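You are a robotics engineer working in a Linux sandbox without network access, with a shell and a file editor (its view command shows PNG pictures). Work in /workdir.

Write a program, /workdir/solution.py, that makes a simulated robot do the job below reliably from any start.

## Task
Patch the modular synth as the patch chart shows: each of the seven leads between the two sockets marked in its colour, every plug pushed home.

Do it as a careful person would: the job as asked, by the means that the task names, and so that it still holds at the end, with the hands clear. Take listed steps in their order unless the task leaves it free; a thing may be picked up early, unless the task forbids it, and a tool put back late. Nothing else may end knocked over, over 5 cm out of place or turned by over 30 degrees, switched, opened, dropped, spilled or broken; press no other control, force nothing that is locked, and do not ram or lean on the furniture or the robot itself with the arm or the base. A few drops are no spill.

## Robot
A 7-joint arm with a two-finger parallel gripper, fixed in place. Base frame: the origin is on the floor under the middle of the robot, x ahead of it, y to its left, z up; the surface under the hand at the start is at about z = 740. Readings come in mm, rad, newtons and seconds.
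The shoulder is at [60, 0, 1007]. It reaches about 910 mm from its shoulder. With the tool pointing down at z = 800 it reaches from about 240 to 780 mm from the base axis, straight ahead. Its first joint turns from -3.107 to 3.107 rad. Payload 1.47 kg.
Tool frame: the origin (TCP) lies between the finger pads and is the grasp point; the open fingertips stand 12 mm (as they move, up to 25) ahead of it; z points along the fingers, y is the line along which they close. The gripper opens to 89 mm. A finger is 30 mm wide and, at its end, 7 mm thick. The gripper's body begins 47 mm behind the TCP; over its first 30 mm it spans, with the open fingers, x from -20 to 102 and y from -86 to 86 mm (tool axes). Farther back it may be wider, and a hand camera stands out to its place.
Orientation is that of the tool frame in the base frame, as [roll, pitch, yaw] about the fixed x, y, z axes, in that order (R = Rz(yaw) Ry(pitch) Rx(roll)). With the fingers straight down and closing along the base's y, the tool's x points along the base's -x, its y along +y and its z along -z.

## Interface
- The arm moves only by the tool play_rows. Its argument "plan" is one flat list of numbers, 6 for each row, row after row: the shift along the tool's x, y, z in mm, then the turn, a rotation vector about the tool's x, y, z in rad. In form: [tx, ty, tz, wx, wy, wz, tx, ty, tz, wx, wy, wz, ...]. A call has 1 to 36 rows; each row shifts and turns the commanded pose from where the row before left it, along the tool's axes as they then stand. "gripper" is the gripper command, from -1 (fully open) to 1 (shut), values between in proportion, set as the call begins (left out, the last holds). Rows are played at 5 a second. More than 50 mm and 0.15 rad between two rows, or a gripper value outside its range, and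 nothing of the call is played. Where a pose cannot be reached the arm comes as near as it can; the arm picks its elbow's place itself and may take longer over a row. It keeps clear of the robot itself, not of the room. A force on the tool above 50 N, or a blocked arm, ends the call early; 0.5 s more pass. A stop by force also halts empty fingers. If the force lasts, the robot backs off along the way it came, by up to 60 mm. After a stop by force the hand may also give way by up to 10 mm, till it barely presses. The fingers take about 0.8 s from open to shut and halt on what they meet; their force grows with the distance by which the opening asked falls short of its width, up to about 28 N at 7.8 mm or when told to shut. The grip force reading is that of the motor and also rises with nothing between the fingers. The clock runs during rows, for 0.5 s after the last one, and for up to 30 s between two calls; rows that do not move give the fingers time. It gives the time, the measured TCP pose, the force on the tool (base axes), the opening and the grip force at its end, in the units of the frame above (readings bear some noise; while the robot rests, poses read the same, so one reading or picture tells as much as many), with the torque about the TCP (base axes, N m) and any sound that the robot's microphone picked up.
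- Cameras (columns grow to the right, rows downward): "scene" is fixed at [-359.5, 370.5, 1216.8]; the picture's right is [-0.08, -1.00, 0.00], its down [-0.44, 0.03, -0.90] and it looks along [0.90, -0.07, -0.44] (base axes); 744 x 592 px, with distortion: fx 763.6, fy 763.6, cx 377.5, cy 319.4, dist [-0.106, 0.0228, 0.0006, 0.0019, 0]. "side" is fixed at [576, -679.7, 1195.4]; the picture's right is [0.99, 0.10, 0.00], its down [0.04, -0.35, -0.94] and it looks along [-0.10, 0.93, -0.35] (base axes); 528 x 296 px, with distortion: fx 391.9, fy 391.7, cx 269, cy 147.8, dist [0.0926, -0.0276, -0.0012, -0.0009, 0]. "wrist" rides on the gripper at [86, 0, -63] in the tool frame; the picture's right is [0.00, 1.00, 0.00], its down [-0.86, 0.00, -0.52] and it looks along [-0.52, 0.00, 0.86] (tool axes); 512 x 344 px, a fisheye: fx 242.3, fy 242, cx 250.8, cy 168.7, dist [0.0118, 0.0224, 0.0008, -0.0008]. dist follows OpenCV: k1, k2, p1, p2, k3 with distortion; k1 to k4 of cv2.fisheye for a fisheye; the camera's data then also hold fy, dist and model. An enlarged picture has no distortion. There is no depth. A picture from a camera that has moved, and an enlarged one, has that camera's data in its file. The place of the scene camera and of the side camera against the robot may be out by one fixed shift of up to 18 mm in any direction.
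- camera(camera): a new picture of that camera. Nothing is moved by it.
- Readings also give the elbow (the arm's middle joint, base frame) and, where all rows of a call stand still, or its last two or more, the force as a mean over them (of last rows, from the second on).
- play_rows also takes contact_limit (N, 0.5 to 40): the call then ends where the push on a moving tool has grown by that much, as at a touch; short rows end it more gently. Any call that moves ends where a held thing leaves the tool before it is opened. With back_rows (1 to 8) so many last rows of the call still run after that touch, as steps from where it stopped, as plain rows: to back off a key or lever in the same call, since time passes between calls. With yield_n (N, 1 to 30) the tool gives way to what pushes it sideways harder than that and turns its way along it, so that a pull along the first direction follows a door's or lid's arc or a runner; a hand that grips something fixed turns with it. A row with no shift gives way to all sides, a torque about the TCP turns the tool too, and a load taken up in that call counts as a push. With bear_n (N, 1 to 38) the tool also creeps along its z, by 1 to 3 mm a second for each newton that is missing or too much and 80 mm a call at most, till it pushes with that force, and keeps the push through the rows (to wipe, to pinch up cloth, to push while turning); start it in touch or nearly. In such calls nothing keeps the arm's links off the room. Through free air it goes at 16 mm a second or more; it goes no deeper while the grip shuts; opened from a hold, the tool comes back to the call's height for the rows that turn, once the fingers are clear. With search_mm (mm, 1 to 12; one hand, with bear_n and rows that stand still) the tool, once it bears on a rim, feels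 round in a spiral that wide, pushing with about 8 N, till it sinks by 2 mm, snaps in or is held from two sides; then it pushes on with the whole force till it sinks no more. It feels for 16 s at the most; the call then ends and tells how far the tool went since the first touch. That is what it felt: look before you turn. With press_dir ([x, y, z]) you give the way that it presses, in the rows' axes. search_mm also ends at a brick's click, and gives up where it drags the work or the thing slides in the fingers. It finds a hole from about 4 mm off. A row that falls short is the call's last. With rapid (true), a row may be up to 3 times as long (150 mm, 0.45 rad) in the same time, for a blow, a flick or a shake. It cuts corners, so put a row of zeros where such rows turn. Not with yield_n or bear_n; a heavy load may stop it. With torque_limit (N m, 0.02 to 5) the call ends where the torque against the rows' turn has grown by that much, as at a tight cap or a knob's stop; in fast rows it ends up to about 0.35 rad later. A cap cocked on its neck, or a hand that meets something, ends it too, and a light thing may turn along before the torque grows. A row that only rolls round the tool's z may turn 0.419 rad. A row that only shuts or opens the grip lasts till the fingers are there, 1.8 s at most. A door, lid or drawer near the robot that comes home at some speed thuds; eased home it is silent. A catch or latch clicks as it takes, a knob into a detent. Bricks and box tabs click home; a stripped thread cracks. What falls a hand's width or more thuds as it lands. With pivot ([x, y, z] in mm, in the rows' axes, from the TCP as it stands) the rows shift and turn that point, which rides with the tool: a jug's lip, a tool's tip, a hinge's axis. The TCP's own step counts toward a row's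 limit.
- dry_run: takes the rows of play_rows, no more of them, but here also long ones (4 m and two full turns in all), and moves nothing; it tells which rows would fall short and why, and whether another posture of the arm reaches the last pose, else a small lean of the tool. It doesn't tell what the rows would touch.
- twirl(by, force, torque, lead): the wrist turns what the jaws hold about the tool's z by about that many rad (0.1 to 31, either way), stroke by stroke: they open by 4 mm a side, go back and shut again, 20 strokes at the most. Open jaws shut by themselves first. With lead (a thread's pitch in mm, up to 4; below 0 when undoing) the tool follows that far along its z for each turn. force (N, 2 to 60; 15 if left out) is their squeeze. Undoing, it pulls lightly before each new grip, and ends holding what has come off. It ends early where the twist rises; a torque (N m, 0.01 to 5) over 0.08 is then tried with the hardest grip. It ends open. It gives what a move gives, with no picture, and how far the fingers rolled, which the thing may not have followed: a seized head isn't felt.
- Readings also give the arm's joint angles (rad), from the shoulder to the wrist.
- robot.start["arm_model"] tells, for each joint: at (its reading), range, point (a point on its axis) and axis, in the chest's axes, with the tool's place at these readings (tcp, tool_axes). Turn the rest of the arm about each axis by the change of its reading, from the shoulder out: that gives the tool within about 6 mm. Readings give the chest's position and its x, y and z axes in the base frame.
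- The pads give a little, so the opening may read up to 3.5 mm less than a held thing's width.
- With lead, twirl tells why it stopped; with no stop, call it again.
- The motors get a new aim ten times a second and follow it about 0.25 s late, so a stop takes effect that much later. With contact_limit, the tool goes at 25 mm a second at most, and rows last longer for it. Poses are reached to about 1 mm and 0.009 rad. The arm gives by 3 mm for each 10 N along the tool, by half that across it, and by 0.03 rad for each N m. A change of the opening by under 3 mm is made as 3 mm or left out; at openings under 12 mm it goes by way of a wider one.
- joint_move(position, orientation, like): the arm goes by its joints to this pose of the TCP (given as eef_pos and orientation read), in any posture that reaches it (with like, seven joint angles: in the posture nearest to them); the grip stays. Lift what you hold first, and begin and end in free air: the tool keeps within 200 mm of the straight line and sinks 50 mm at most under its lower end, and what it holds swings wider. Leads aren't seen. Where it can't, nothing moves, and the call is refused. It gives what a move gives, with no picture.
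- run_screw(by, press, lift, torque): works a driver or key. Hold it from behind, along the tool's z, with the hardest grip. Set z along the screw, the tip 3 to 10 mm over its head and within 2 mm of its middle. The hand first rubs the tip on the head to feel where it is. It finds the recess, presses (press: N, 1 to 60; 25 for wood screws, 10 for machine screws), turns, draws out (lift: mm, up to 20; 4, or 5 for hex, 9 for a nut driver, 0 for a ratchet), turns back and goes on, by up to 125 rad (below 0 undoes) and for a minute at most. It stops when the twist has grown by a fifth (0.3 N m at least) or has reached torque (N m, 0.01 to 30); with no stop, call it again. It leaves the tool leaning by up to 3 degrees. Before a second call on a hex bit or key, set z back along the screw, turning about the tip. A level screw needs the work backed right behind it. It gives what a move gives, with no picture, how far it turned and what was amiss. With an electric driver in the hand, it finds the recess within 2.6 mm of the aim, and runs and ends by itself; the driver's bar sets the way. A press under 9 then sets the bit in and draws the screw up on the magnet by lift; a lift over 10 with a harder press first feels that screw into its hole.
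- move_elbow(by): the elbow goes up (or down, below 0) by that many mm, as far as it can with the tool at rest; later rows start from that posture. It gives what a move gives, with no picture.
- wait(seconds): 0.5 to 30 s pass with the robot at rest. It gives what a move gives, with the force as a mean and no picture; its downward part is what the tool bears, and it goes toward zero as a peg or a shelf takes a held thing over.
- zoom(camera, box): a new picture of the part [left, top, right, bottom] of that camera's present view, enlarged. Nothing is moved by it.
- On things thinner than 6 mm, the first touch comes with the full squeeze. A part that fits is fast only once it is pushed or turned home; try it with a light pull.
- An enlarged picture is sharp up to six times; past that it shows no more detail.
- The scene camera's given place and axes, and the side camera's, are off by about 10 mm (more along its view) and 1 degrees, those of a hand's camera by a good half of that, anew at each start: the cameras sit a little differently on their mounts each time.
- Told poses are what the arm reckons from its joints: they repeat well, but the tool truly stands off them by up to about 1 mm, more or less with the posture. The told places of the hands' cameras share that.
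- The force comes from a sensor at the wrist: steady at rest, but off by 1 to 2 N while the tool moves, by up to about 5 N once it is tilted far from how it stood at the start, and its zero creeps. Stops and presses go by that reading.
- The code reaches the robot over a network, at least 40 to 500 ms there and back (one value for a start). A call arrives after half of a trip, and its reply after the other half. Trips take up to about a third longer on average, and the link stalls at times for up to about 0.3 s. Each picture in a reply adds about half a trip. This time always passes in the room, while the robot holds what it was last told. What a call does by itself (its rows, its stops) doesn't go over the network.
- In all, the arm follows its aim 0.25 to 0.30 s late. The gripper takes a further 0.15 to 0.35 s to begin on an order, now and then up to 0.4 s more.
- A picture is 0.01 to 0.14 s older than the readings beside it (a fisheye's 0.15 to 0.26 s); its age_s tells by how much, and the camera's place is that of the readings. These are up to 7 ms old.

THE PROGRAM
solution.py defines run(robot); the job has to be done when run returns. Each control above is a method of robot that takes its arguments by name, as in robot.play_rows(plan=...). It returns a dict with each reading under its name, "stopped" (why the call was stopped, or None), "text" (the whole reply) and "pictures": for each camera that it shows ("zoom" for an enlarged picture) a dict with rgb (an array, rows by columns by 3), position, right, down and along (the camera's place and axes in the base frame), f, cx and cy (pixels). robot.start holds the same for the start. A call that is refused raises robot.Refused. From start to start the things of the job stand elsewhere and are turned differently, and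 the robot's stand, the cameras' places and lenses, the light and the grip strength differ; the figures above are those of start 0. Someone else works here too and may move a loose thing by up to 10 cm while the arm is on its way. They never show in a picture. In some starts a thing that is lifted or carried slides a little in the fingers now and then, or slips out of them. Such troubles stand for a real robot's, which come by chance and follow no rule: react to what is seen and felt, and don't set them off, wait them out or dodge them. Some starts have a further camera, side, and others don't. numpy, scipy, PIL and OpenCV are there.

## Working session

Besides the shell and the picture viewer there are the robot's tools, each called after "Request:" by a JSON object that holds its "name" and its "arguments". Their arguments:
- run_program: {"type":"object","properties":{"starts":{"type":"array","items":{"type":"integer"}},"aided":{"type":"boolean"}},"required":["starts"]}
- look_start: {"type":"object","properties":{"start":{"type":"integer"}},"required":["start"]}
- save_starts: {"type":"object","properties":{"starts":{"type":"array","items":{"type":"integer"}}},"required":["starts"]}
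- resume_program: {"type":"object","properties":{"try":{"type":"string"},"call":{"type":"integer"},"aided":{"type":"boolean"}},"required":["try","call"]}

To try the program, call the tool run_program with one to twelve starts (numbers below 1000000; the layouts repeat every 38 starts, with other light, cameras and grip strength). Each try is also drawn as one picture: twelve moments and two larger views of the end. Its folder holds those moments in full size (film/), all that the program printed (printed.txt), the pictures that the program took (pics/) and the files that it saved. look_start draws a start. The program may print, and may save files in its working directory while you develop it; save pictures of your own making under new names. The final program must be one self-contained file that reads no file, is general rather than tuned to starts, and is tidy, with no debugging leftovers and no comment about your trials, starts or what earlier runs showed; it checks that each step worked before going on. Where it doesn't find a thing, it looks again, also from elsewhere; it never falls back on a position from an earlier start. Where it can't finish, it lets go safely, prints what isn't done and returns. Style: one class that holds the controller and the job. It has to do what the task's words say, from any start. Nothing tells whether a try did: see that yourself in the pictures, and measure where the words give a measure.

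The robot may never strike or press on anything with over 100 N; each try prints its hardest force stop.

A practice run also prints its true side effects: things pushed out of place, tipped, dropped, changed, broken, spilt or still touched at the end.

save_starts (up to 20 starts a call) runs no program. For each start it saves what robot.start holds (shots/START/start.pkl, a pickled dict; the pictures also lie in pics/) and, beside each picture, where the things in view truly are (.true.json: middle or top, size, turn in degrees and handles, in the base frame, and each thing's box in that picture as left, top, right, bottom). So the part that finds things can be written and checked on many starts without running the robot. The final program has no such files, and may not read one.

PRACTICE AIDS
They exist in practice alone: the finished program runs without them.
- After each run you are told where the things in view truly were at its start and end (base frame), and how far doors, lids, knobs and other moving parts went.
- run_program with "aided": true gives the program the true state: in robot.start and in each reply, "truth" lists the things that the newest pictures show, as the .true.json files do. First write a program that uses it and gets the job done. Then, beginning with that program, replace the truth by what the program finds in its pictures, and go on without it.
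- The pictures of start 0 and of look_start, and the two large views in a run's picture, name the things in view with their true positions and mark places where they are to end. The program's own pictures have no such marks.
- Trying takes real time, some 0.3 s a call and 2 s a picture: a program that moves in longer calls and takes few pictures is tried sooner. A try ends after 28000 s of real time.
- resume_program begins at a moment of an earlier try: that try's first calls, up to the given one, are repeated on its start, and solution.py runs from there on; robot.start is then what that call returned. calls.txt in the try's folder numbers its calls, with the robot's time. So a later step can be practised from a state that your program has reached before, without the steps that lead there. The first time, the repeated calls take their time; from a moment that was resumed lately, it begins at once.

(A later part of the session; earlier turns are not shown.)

View /workdir/dev/out/m.jpg

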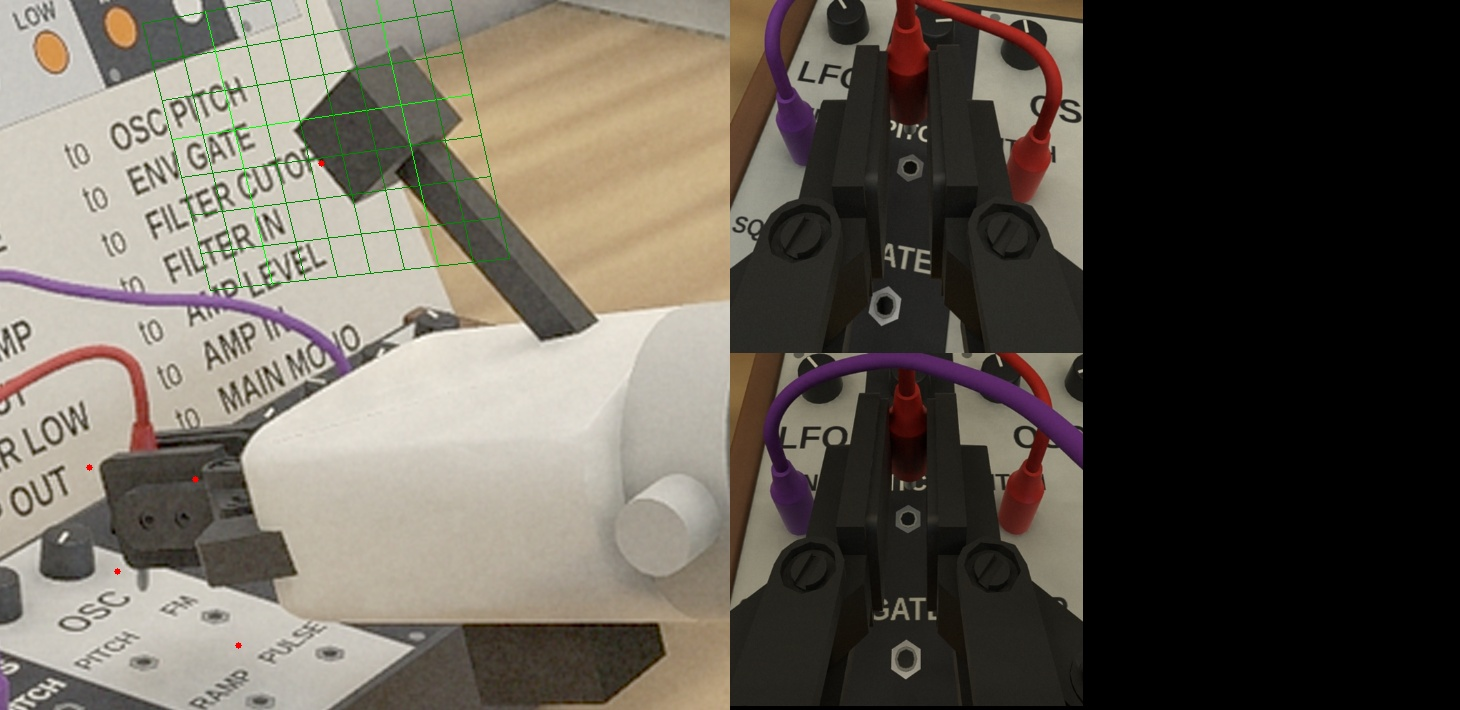

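```bash
cd /workdir && wc -l src/*.py && cat src/00_head.py src/10_geom.py src/15_arm.py
```

```text
   58 src/00_head.py
  145 src/10_geom.py
   95 src/15_arm.py
  142 src/20_synth.py
   58 src/25_chart.py
  272 src/30_plugs.py
  121 src/40_room.py
   78 src/45_grips.py
  247 src/60_job.py
   82 src/62_find.py
  194 src/64_take.py
  128 src/66_plug.py
   30 src/68_main.py
 1650 total
"""Patch a modular synth as its patch chart shows.

A lying plug is taken by a corner of the finger pads with the hand leaning back over its cord,
so that it stands upright once the hand has swung a quarter turn.  It is set into its socket,
gripped anew and pushed until it snaps.  Lengths are in mm, angles in rad, forces in N.
"""
from contextlib import suppress
from dataclasses import dataclass, replace
from itertools import product

import cv2
import numpy as np
from scipy import ndimage, optimize
from scipy.spatial.transform import Rotation

UP = np.array([0.0, 0.0, 1.0])
TABLE = 740.0

# The synth, in its own frame: u along the rows, v toward the knobs, origin amid the sockets.
PANEL_HEIGHT = 53.0
PITCH = 35.0
ROW_V = (-19.5, 19.5)
LIGHT_COLUMNS = (0, 2, 3, 5, 6, 9)
PANEL_V = (-36.8, 91.7)
CASE_U, CASE_V = 188.0, (-43.0, 98.0)
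KNOB_V = 72.5
SOCKETS = [(row, column) for row in range(2) for column in range(10)]

# The chart, in its own frame: amid the sockets of its drawing, x to the right, y up along it.
CHART_SCALE, CHART_HEIGHT, CHART_LEAN = 1.114, 152.5, np.radians(30)
CHART_BOX = ((-216, -178, -12), (216, 134, 3))

# Colours of the leads and of what lies behind them, as shares of the light modules' colour.
COLOURS = {"red": (0.9, 0.24, 0.22), "yellow": (1.1, 0.93, 0.22), "purple": (0.63, 0.35, 0.85),
           "blue": (0.25, 0.42, 0.88), "green": (0.27, 0.69, 0.36), "orange": (1.12, 0.6, 0.22),
           "white": (1.15, 1.14, 1.12)}
WOOD, CHEEK, BLACK = (0.88, 0.72, 0.5), (0.5, 0.31, 0.19), (0.2, 0.2, 0.21)

# A plug, along its axis from the barrel's front shoulder.
PIN_LENGTH = 14.0
BARREL_LENGTH, BARREL_RADIUS, CHAMFER = 24.0, 5.5, 0.6
PLUG_BACK = 36.0
PROFILE = (BARREL_LENGTH, 26.0, PLUG_BACK), (BARREL_RADIUS, 4.05, 2.8)

# How far under the top of a socket's nut a pin's tip meets the panel, and the socket's spring.
RIM_DEPTH, DETENT = 1.8, 8.5

# A lead: how high it is held to hang free, how far its other plug trails, and how far apart the
# backs of its plugs may be taken once one is in its socket.
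HANGING, TRAIL, TETHER = 345.0, 235.0, 215.0

# The hand: the rear corner of the fingertips, and the point of their ends that pushes, in the tool frame.
CORNER, LEDGE = np.array([-15.0, 0.0, 25.5]), np.array([-15.0, 0.0, 19.0])
LINK_RADIUS = 52.0
GAP, NARROW, GRIP_DEPTH = 22.0, 18.0, 4.7

# Beyond this far to the synth's side, things up to this height may stand; behind it is the wall.
WORK_U, WORK_V, UNKNOWN_HEIGHT = 400.0, 330.0, 170.0


# ---------------------------------------------------------------- geometry

def unit(v):
    v = np.asarray(v, float)
    return v / np.maximum(np.linalg.norm(v, axis=-1, keepdims=True), 1e-12)


def turn(vector):
    """Rotation matrix of a rotation vector."""
    return cv2.Rodrigues(np.asarray(vector, float))[0]


def turn_between(a, b):
    """Rotation vector, in base axes, that takes orientation a to b."""
    return Rotation.from_matrix(b @ a.T).as_rotvec()


def axes(z, x):
    """Orientation with this z axis and its x axis nearest to x."""
    z = unit(z)
    x = unit(x - z * np.dot(x, z))
    return np.column_stack([x, np.cross(z, x), z])


def heading(angle):
    return np.array([np.cos(angle), np.sin(angle), 0.0])


def bearing_of(direction):
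    return np.arctan2(direction[1], direction[0])


def wrapped(angle):
    return (angle + np.pi) % (2 * np.pi) - np.pi


def softened(errors):
    """Errors, in spreads, with the large ones made to count less."""
    return errors / (1 + (errors / 2) ** 2) ** 0.35


def stance(R):
    """An orientation of the hand as its swing from pointing down (x, y) and its camera's heading."""
    side = np.cross(-UP, R[:, 2])
    swing = unit(side) * np.arctan2(np.linalg.norm(side), -R[2, 2])
    return np.array([swing[0], swing[1], bearing_of(turn(-swing) @ R[:, 0])])


def from_stance(values):
    return turn([values[0], values[1], 0.0]) @ axes(-UP, heading(values[2]))


def leaning(camera, lean):
    """Orientation with the camera at this heading and the fingers leaning that far toward it."""
    ahead = heading(camera)
    return axes(ahead * np.sin(lean) - UP * np.cos(lean), ahead)


@dataclass
class Frame:
    """A place and orientation in the base frame."""
    p: np.ndarray
    R: np.ndarray

    def out(self, local):
        return self.p + np.asarray(local, float) @ self.R.T

    def into(self, points):
        return (np.asarray(points, float) - self.p) @ self.R

    def shifted(self, by):
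        return Frame(self.p + by, self.R)


def stacked(frames):
    return np.array([frame.p for frame in frames]), np.array([frame.R for frame in frames])


def upright(x, y, z, yaw):
    return Frame(np.array([x, y, z], float), axes(UP, heading(yaw)))


def socket_place(socket):
    row, column = socket
    return np.array([(column - 4.5) * PITCH, ROW_V[row], 0.0])


@dataclass
class View:
    """A picture with its camera (axes: right, down, along) and its likeness to each lead's colour."""
    rgb: np.ndarray
    frame: Frame
    focal: np.ndarray
    centre: np.ndarray
    dist: np.ndarray = None
    fisheye: bool = False
    likes: dict = None

    @classmethod
    def of(cls, picture):
        R = axes(picture["along"], np.asarray(picture["right"], float))
        return cls(np.asarray(picture["rgb"]), Frame(np.array(picture["position"], float), R),
                   np.array([picture["f"], picture.get("fy", picture["f"])]),
                   np.array([picture["cx"], picture["cy"]]), picture.get("dist"),
                   picture.get("model") == "fisheye")

    def project(self, points):
        """Pixels of points; those behind the camera land far outside the picture."""
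        q = self.frame.into(points)
        ahead = q[..., 2:] > 1.0
        xy = q[..., :2] / np.where(ahead, q[..., 2:], 1.0)
        if self.dist is not None:
            k = self.dist
            r = np.maximum(np.linalg.norm(xy, axis=-1, keepdims=True), 1e-9)
            if self.fisheye:
                t = np.arctan(r)
                xy = xy * t * (1 + k[0] * t ** 2 + k[1] * t ** 4 + k[2] * t ** 6 + k[3] * t ** 8) / r
            else:
                xy = xy * (1 + k[0] * r ** 2 + k[1] * r ** 4)
                ahead = ahead & (r < 1.2)
        return np.where(ahead, xy * self.focal + self.centre, -1e4)

    def rays(self, pixels):
        """Directions of the pixels of an enlarged picture."""
        xy = (np.asarray(pixels, float) - self.centre) / self.focal
        return unit(np.concatenate([xy, np.ones_like(xy[..., :1])], -1)) @ self.frame.R.T

    def holds(self, pixels, margin=0):
        height, width = self.rgb.shape[:2]
        return ((pixels >= margin) & (pixels <= np.array([width, height]) - 1 - margin)).all(-1)

    def sample(self, points, image=None):
        """The picture's (or this image's) values at a 2-D array of points, and which are in view."""
        pixels = self.project(points).astype(np.float32)
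        image = self.rgb.astype(np.float32) if image is None else image
        values = cv2.remap(image, pixels[..., 0], pixels[..., 1], cv2.INTER_LINEAR,
                           borderMode=cv2.BORDER_REPLICATE)
        return values, self.holds(pixels)


def plane_grid(frame, us, vs):
    u, v = np.meshgrid(us, vs)
    return frame.out(np.stack([u, v, np.zeros_like(u)], -1))


# ---------------------------------------------------------------- the arm's kinematics

@dataclass
class Chain:
    """The joints of the arm; its methods take a stack of postures."""
    at: np.ndarray
    limits: np.ndarray
    points: np.ndarray
    spins: np.ndarray
    tool: Frame

    @classmethod
    def of(cls, start):
        model, chest = start["arm_model"], np.array(start["chest position"])
        x, _, z = np.array(model["tool_axes"])
        return cls(np.array(model["at"]), np.array(model["range"]), np.array(model["point"]) + chest,
                   unit(model["axis"]), Frame(np.array(model["tcp"]) + chest, axes(z, x)))

    def forward(self, q):
        """Place and orientation of the tool, and a point and the axis of each joint."""
        R, shift = np.tile(np.eye(3), (len(q), 1, 1)), np.zeros((len(q), 3))
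        points, spins = [], []
        for point, spin, angle in zip(self.points, self.spins, (q - self.at).T):
            points.append(R @ point + shift)
            spins.append(R @ spin)
            R = R @ Rotation.from_rotvec(angle[:, None] * spin).as_matrix()
            shift = points[-1] - R @ point
        return R @ self.tool.p + shift, R @ self.tool.R, np.stack(points, 1), np.stack(spins, 1)

    def poses(self, q):
        return [Frame(*pose) for pose in zip(*self.forward(q)[:2])] if len(q) else []

    def strain(self, q):
        """How awkward postures are, near a joint's end or with the elbow swung out; slope and bend of it."""
        margin = np.array([0.6, 0.4, 0.4, 0.4, 0.6, 0.4, 0.6])
        near = q - np.clip(q, self.limits[:, 0] + margin, self.limits[:, 1] - margin)
        over = q - np.clip(q, self.limits[:, 0] + 0.12, self.limits[:, 1] - 0.12)
        weight = np.array([0, 0.1, 0.15, 0, 0.1, 0, 0])
        return ((4 * near ** 2 + 200 * over ** 2 + weight * q ** 2).sum(1),
                4 * near + 200 * over + weight * q, 4 * (near != 0) + 200 * (over != 0) + weight)

    def solve(self, p, R, q, steps=40):
        """Easy postures near q that put the tool at these poses, and whether they do."""
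        for step in range(steps + 1):
            at, facing, points, spins = self.forward(q)
            error = np.hstack([(p - at) / 300,
                               Rotation.from_matrix(R @ facing.transpose(0, 2, 1)).as_rotvec()])
            if step == steps:
                return q, np.linalg.norm(error, axis=1) < 0.004
            J = np.concatenate([np.cross(spins, at[:, None] - points) / 300, spins], 2)
            _, slope, bend = self.strain(q)
            damping = bend + (0.6 if step < steps - 2 else 6.0)
            dq = np.linalg.solve(2e4 * J @ J.transpose(0, 2, 1) + damping[:, None] * np.eye(7),
                                 2e4 * J @ error[..., None] - slope[..., None])[..., 0]
            q = q + dq / np.maximum(1, np.abs(dq).max(1, keepdims=True) / 0.4)

    def postures(self, poses, like=None, pull=0.0):
        """The easiest posture for each pose, drawn toward a given one, and its cost (infinite if out of reach)."""
        p, R = stacked(poses)
        bearing = np.arctan2(p[:, 1], p[:, 0] - self.points[0, 0])
        roll = wrapped(bearing - np.array([stance(r)[2] for r in R]))
        seeds = [] if like is None else [np.tile(like, (len(p), 1))]
        for last in (roll, roll - 2 * np.pi * np.sign(roll)):
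            seeds.append(np.tile([0.0, 0.3, 0.0, 2.0, 0.0, 1.0, 0.0], (len(p), 1)))
            seeds[-1][:, 0], seeds[-1][:, 6] = bearing, np.clip(last, -2.8, 2.8)
            level = R[:, 2, 0] > 0.85
            seeds[-1][level, 1:] = [0.9, 0.0, 2.3, 0.0, -1.2, 0.0]
        q, reached = self.solve(np.vstack([p] * len(seeds)), np.vstack([R] * len(seeds)), np.vstack(seeds))
        cost = self.strain(q)[0] + (0 if like is None else pull * np.linalg.norm(q - like, axis=1))
        cost = np.where(reached, cost, np.inf).reshape(len(seeds), -1)
        return q.reshape(len(seeds), -1, 7)[cost.argmin(0), np.arange(len(p))], cost.min(0)

    def sweep(self, first, last, height, bowed):
        """Postures from one to another; the tool goes straight or round the base, this high over its lower end."""
        ends = self.forward(np.array([first, last]))[0]
        tops = np.maximum(ends[:, 2], ends[:, 2].min() + height)
        knots = np.cumsum([0, tops[0] - ends[0, 2], np.linalg.norm(ends[1] - ends[0]) + 150 * np.abs(last - first).max(),
                           tops[1] - ends[1, 2]]) + np.arange(4)

        def between(*values):
            return np.interp(np.linspace(0, knots[-1], 49), knots, values)

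        p = np.column_stack([between(*np.repeat(ends[:, 0], 2)), between(*np.repeat(ends[:, 1], 2)),
                             between(ends[0, 2], *tops, ends[1, 2])])
        if bowed:
            p[:, :2] = unit(p[:, :2]) * between(*np.repeat(np.hypot(ends[:, 0], ends[:, 1]), 2))[:, None]
        q = first + np.outer(between(0, 0, 1, 1), last - first)
        for _ in range(10):
            at, _, points, spins = self.forward(q)
            J = np.cross(spins, at[:, None] - points)
            dq = (J @ np.linalg.solve(J.transpose(0, 2, 1) @ J + 3000 * np.eye(3), (p - at)[..., None]))[..., 0]
            q = np.clip(q + dq / np.maximum(1, np.abs(dq).max(1, keepdims=True) / 0.3), *(self.limits + [0.08, -0.08]).T)
        return np.vstack([first, q[1:-1], last])
```

```bash
cd /workdir && cat src/20_synth.py src/25_chart.py
```

```text
# ---------------------------------------------------------------- finding the synth

def shade(view):
    """+1 where the picture is light grey, -1 where it is black, 0 where it is coloured."""
    rgb = cv2.GaussianBlur(view.rgb.astype(np.float32), (0, 0), 0.8) + 4
    light = rgb.mean(-1)
    level = np.percentile(light, 90)
    pale = np.clip((rgb.min(-1) / rgb.max(-1) - 0.5) / 0.2, 0, 1)
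    return (np.clip((light / level - 0.45) / 0.3, 0, 1) * pale
            - np.clip((0.5 - light / level) / 0.2, 0, 1)).astype(np.float32)


def stripes(u, v, v_range):
    """The modules' pattern of light (+1) and black (-1), 0 off the panel."""
    column = np.floor(u / PITCH + 5)
    inside = (column >= 0) & (column < 10) & (v > v_range[0]) & (v < v_range[1])
    return np.where(np.isin(column, LIGHT_COLUMNS), 0.8, -1.2) * inside


def stripe_scores(view, cell, xs, ys, yaws):
    """How well the panel's stripes fit the view, by yaw and place in the plane of the panel."""
    values, valid = view.sample(plane_grid(upright(0, 0, TABLE + PANEL_HEIGHT, 0), xs, ys), shade(view))
    seen = values * valid
    seen -= cv2.GaussianBlur(seen, (0, 0), 50 / cell)
    dx, dy = np.meshgrid(*[np.arange(-int(205 / cell), int(205 / cell) + 1) * cell] * 2)
    scores = []
    for c, s in zip(np.cos(yaws), np.sin(yaws)):
        pattern = stripes(c * dx + s * dy, c * dy - s * dx, PANEL_V).astype(np.float32)
        scores.append(cv2.filter2D(seen, -1, pattern / np.abs(pattern).sum(), borderType=cv2.BORDER_CONSTANT))
    return np.array(scores)


def synth_candidates(views, count=3):
    """Likely frames of the synth within reach and facing the robot, best first."""
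    cell, yaws = 5.0, np.radians(np.arange(-180, 180, 3))
    xs, ys = np.arange(-300, 1000, cell), np.arange(-1000, 1000, cell)
    total = 0
    for view in views:
        scores = stripe_scores(view, cell, xs, ys, yaws)
        total = total + 0.3 * scores + ndimage.maximum_filter(scores, (3, 7, 7))
    x, y = np.meshgrid(xs, ys)
    facing = np.cos(yaws)[:, None, None] * y - np.sin(yaws)[:, None, None] * x
    total[(facing < 200) | (np.hypot(x, y) > 820)] = -9
    found = []
    for _ in range(count):
        k, row, column = np.unravel_index(total.argmax(), total.shape)
        found.append(upright(xs[column], ys[row], TABLE + PANEL_HEIGHT, yaws[k]))
        total[:, np.hypot(x - xs[column], y - ys[row]) < 80] = -9
    return found


def synth_near(view, guess, reach):
    """The frame within reach of a guess at which the stripes fit this view best, and the fit."""
    cell = 2.0
    yaws = np.arctan2(guess.R[1, 0], guess.R[0, 0]) + np.radians(np.arange(-6, 6.1, 0.75)) * reach / 30
    span = np.arange(-210 - reach, 211 + reach, cell)
    scores = stripe_scores(view, cell, guess.p[0] + span, guess.p[1] + span, yaws)
    scores[:, np.hypot(*np.meshgrid(span, span)) > reach] = -9
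    k, row, column = np.unravel_index(scores.argmax(), scores.shape)
    return upright(guess.p[0] + span[column], guess.p[1] + span[row], guess.p[2], yaws[k]), scores.max()


def socket_middle(view, grey, place):
    """The middle of the bare socket near a place, about which it looks the same after half a turn."""
    cell = 0.25
    span = np.arange(-21, 22) * cell
    window = np.hypot(*np.meshgrid(span, span)) < 5.2
    for _ in range(6):
        patch, valid = view.sample(plane_grid(place, span, span), grey)
        patch = cv2.GaussianBlur(patch, (0, 0), 1.2)
        dv, du = np.gradient(patch + patch[::-1, ::-1], cell)
        odd = (patch - patch[::-1, ::-1])[window]
        step = np.linalg.lstsq(np.column_stack([du[window], dv[window]]), -odd, rcond=None)[0]
        place = Frame(place.out(np.r_[np.clip(step, -0.4, 0.4), 0]), place.R)
    if valid.all() and odd.std() < 0.45 * patch[window].std() and np.abs(step).max() < 0.05:
        return place.p
    return None


def find_sockets(view, synth, reach, sockets=SOCKETS):
    """Pixels of the bare sockets that are seen, all shifted alike by up to reach from where expected."""
    cell, slack = 0.5, 1.0 + 0.12 * reach
    span = np.arange(-reach - 6, reach + 6.01, cell)
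    r = np.hypot(*np.meshgrid(*[np.arange(-8, 9) * cell] * 2))
    hole, nut = r < 1.6, (r > 2.4) & (r < 3.6)
    kernel = (nut / nut.sum() - hole / hole.sum()).astype(np.float32)
    grey = np.sqrt(view.rgb.astype(np.float32).mean(-1))
    responses = {}
    for socket in sockets:
        patch, valid = view.sample(plane_grid(Frame(synth.out(socket_place(socket)), synth.R), span, span), grey)
        responses[socket] = np.clip(cv2.filter2D(patch, -1, kernel), 0, None) * valid
    u, v = np.meshgrid(span, span)
    votes = sum(cv2.GaussianBlur(np.minimum(response, 2), (0, 0), 0.6 * slack / cell)
                for response in responses.values())
    best = (votes * (np.hypot(u, v) <= reach)).argmax()
    nearby = np.hypot(u - u.flat[best], v - v.flat[best]) <= slack
    found = {}
    for socket, response in responses.items():
        k = (response * nearby).argmax()
        if response.flat[k] * nearby.flat[k] > 0.7:
            guess = Frame(synth.out(socket_place(socket) + [u.flat[k], v.flat[k], 0]), synth.R)
            middle = socket_middle(view, grey, guess)
            if middle is not None:
                found[socket] = view.project(middle)
    return found


def mounted(view, mount):
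    """The view with its camera's told place corrected by the error of its mount."""
    told = view.frame
    return replace(view, frame=Frame(told.out(mount[:3]), told.R @ turn(mount[3:])))


def unmounted(view, mount):
    R = view.frame.R @ turn(-mount[3:])
    return replace(view, frame=Frame(view.frame.p - R @ mount[:3], R))


def fit_synth(sightings, synth):
    """Synth frame, error of the camera's mount and misfit (mm) from (view, socket pixels) pairs."""
    start = np.r_[synth.p[:2], TABLE + PANEL_HEIGHT, bearing_of(synth.R[:, 0])]
    synth_spread = np.array([30, 30, 1.0, 0.1])
    mount_spread = np.array([5, 5, 5, 0.008, 0.008, 0.008])
    posture_spread = np.array([0.4, 0.4, 0.4, 0.001, 0.001, 0.001])
    data = [(view, np.array([socket_place(s) for s in found]), np.array(list(found.values())))
            for view, found in sightings]

    def misfits(x):
        frame = upright(*(start + x[:4] * synth_spread))
        parts = []
        for k, (view, places, pixels) in enumerate(data):
            seen = mounted(view, x[4:10] * mount_spread + x[10 + 6 * k:16 + 6 * k] * posture_spread)
            points = frame.out(places)
            scale = seen.frame.into(points)[:, 2:] / seen.focal
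            parts.append(((seen.project(points) - pixels) * scale).ravel())
        return np.concatenate(parts)

    x = optimize.least_squares(lambda x: np.r_[softened(misfits(x) / 0.08), x],
                               np.zeros(10 + 6 * len(data)), max_nfev=60).x
    return upright(*(start + x[:4] * synth_spread)), x[4:10] * mount_spread, np.median(np.abs(misfits(x)))


# ---------------------------------------------------------------- reading the chart

def chart_frame(synth, u, v, yaw, height=CHART_HEIGHT, lean=CHART_LEAN):
    right = turn(UP * yaw) @ synth.R[:, 0]
    return Frame(synth.out([u, v, height - PANEL_HEIGHT]),
                 axes(np.cross(right, UP) * np.cos(lean) + UP * np.sin(lean), right))


def find_chart(view, synth):
    """The frame of the chart behind the synth, and how well its drawing fits (up to 1)."""
    grey = cv2.GaussianBlur(np.log(view.rgb.astype(np.float32).mean(-1) + 20), (0, 0), 1.2)
    cell = 4.0
    us, vs, wide = np.arange(-184, 185, cell), np.arange(-48, 97, cell), np.arange(-520, 521, cell)
    drawing = np.minimum(stripes(*np.meshgrid(us, vs), PANEL_V), 0).astype(np.float32)
    best = -1, None
    for yaw in np.radians(np.arange(-36, 37, 4)):
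        for v in np.arange(150, 360, 12):
            frame = chart_frame(synth, 0, v, yaw)
            strip = view.sample(plane_grid(frame, wide * CHART_SCALE, vs * CHART_SCALE), grey)[0]
            fits = cv2.matchTemplate(strip, drawing, cv2.TM_CCOEFF_NORMED)[0]
            along = (wide[fits.argmax()] - us[0]) * CHART_SCALE
            if fits.max() > best[0]:
                best = fits.max(), (along * np.cos(yaw), v + along * np.sin(yaw), yaw, CHART_HEIGHT, CHART_LEAN)

    def misfit(x):
        frame = chart_frame(synth, *(best[1] + x * [8, 8, 0.04, 5, 0.03]))
        seen = view.sample(plane_grid(frame, us * CHART_SCALE, vs * CHART_SCALE), grey)[0]
        return 0.002 * (x[3:] ** 2).sum() - np.corrcoef(seen.ravel(), drawing.ravel())[0, 1]

    fit = optimize.minimize(misfit, np.zeros(5), method="Nelder-Mead",
                            options={"initial_simplex": np.vstack([np.zeros(5), np.eye(5)]), "xatol": 0.03})
    return chart_frame(synth, *(best[1] + fit.x * [8, 8, 0.04, 5, 0.03])), -fit.fun


def patch_colour(view, frame, place, half):
    span = np.linspace(-half, half, 7)
    values, valid = view.sample(plane_grid(Frame(frame.out(place), frame.R), span, span))
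    return np.median(values.reshape(-1, 3), 0) if valid.all() else np.full(3, np.nan)


def light_grey(view, frame, scale=1.0):
    """The colour of the light modules, on the synth or on its drawing."""
    places = [socket_place((0, column)) + [side, 0, 0] for column in LIGHT_COLUMNS for side in (-12, 12)]
    return np.nanmedian([patch_colour(view, frame, place * scale, 2) for place in places], 0)


def read_chart(view, chart):
    """The sockets marked in each colour."""
    grey = light_grey(view, chart, CHART_SCALE)
    marked = {}
    for socket in SOCKETS:
        colour = patch_colour(view, chart, socket_place(socket) * CHART_SCALE, 2) / grey
        if colour.max() > 0.5:
            name = max(COLOURS, key=lambda name: unit(COLOURS[name]) @ unit(colour))
            marked.setdefault(name, []).append(socket)
    return marked
```

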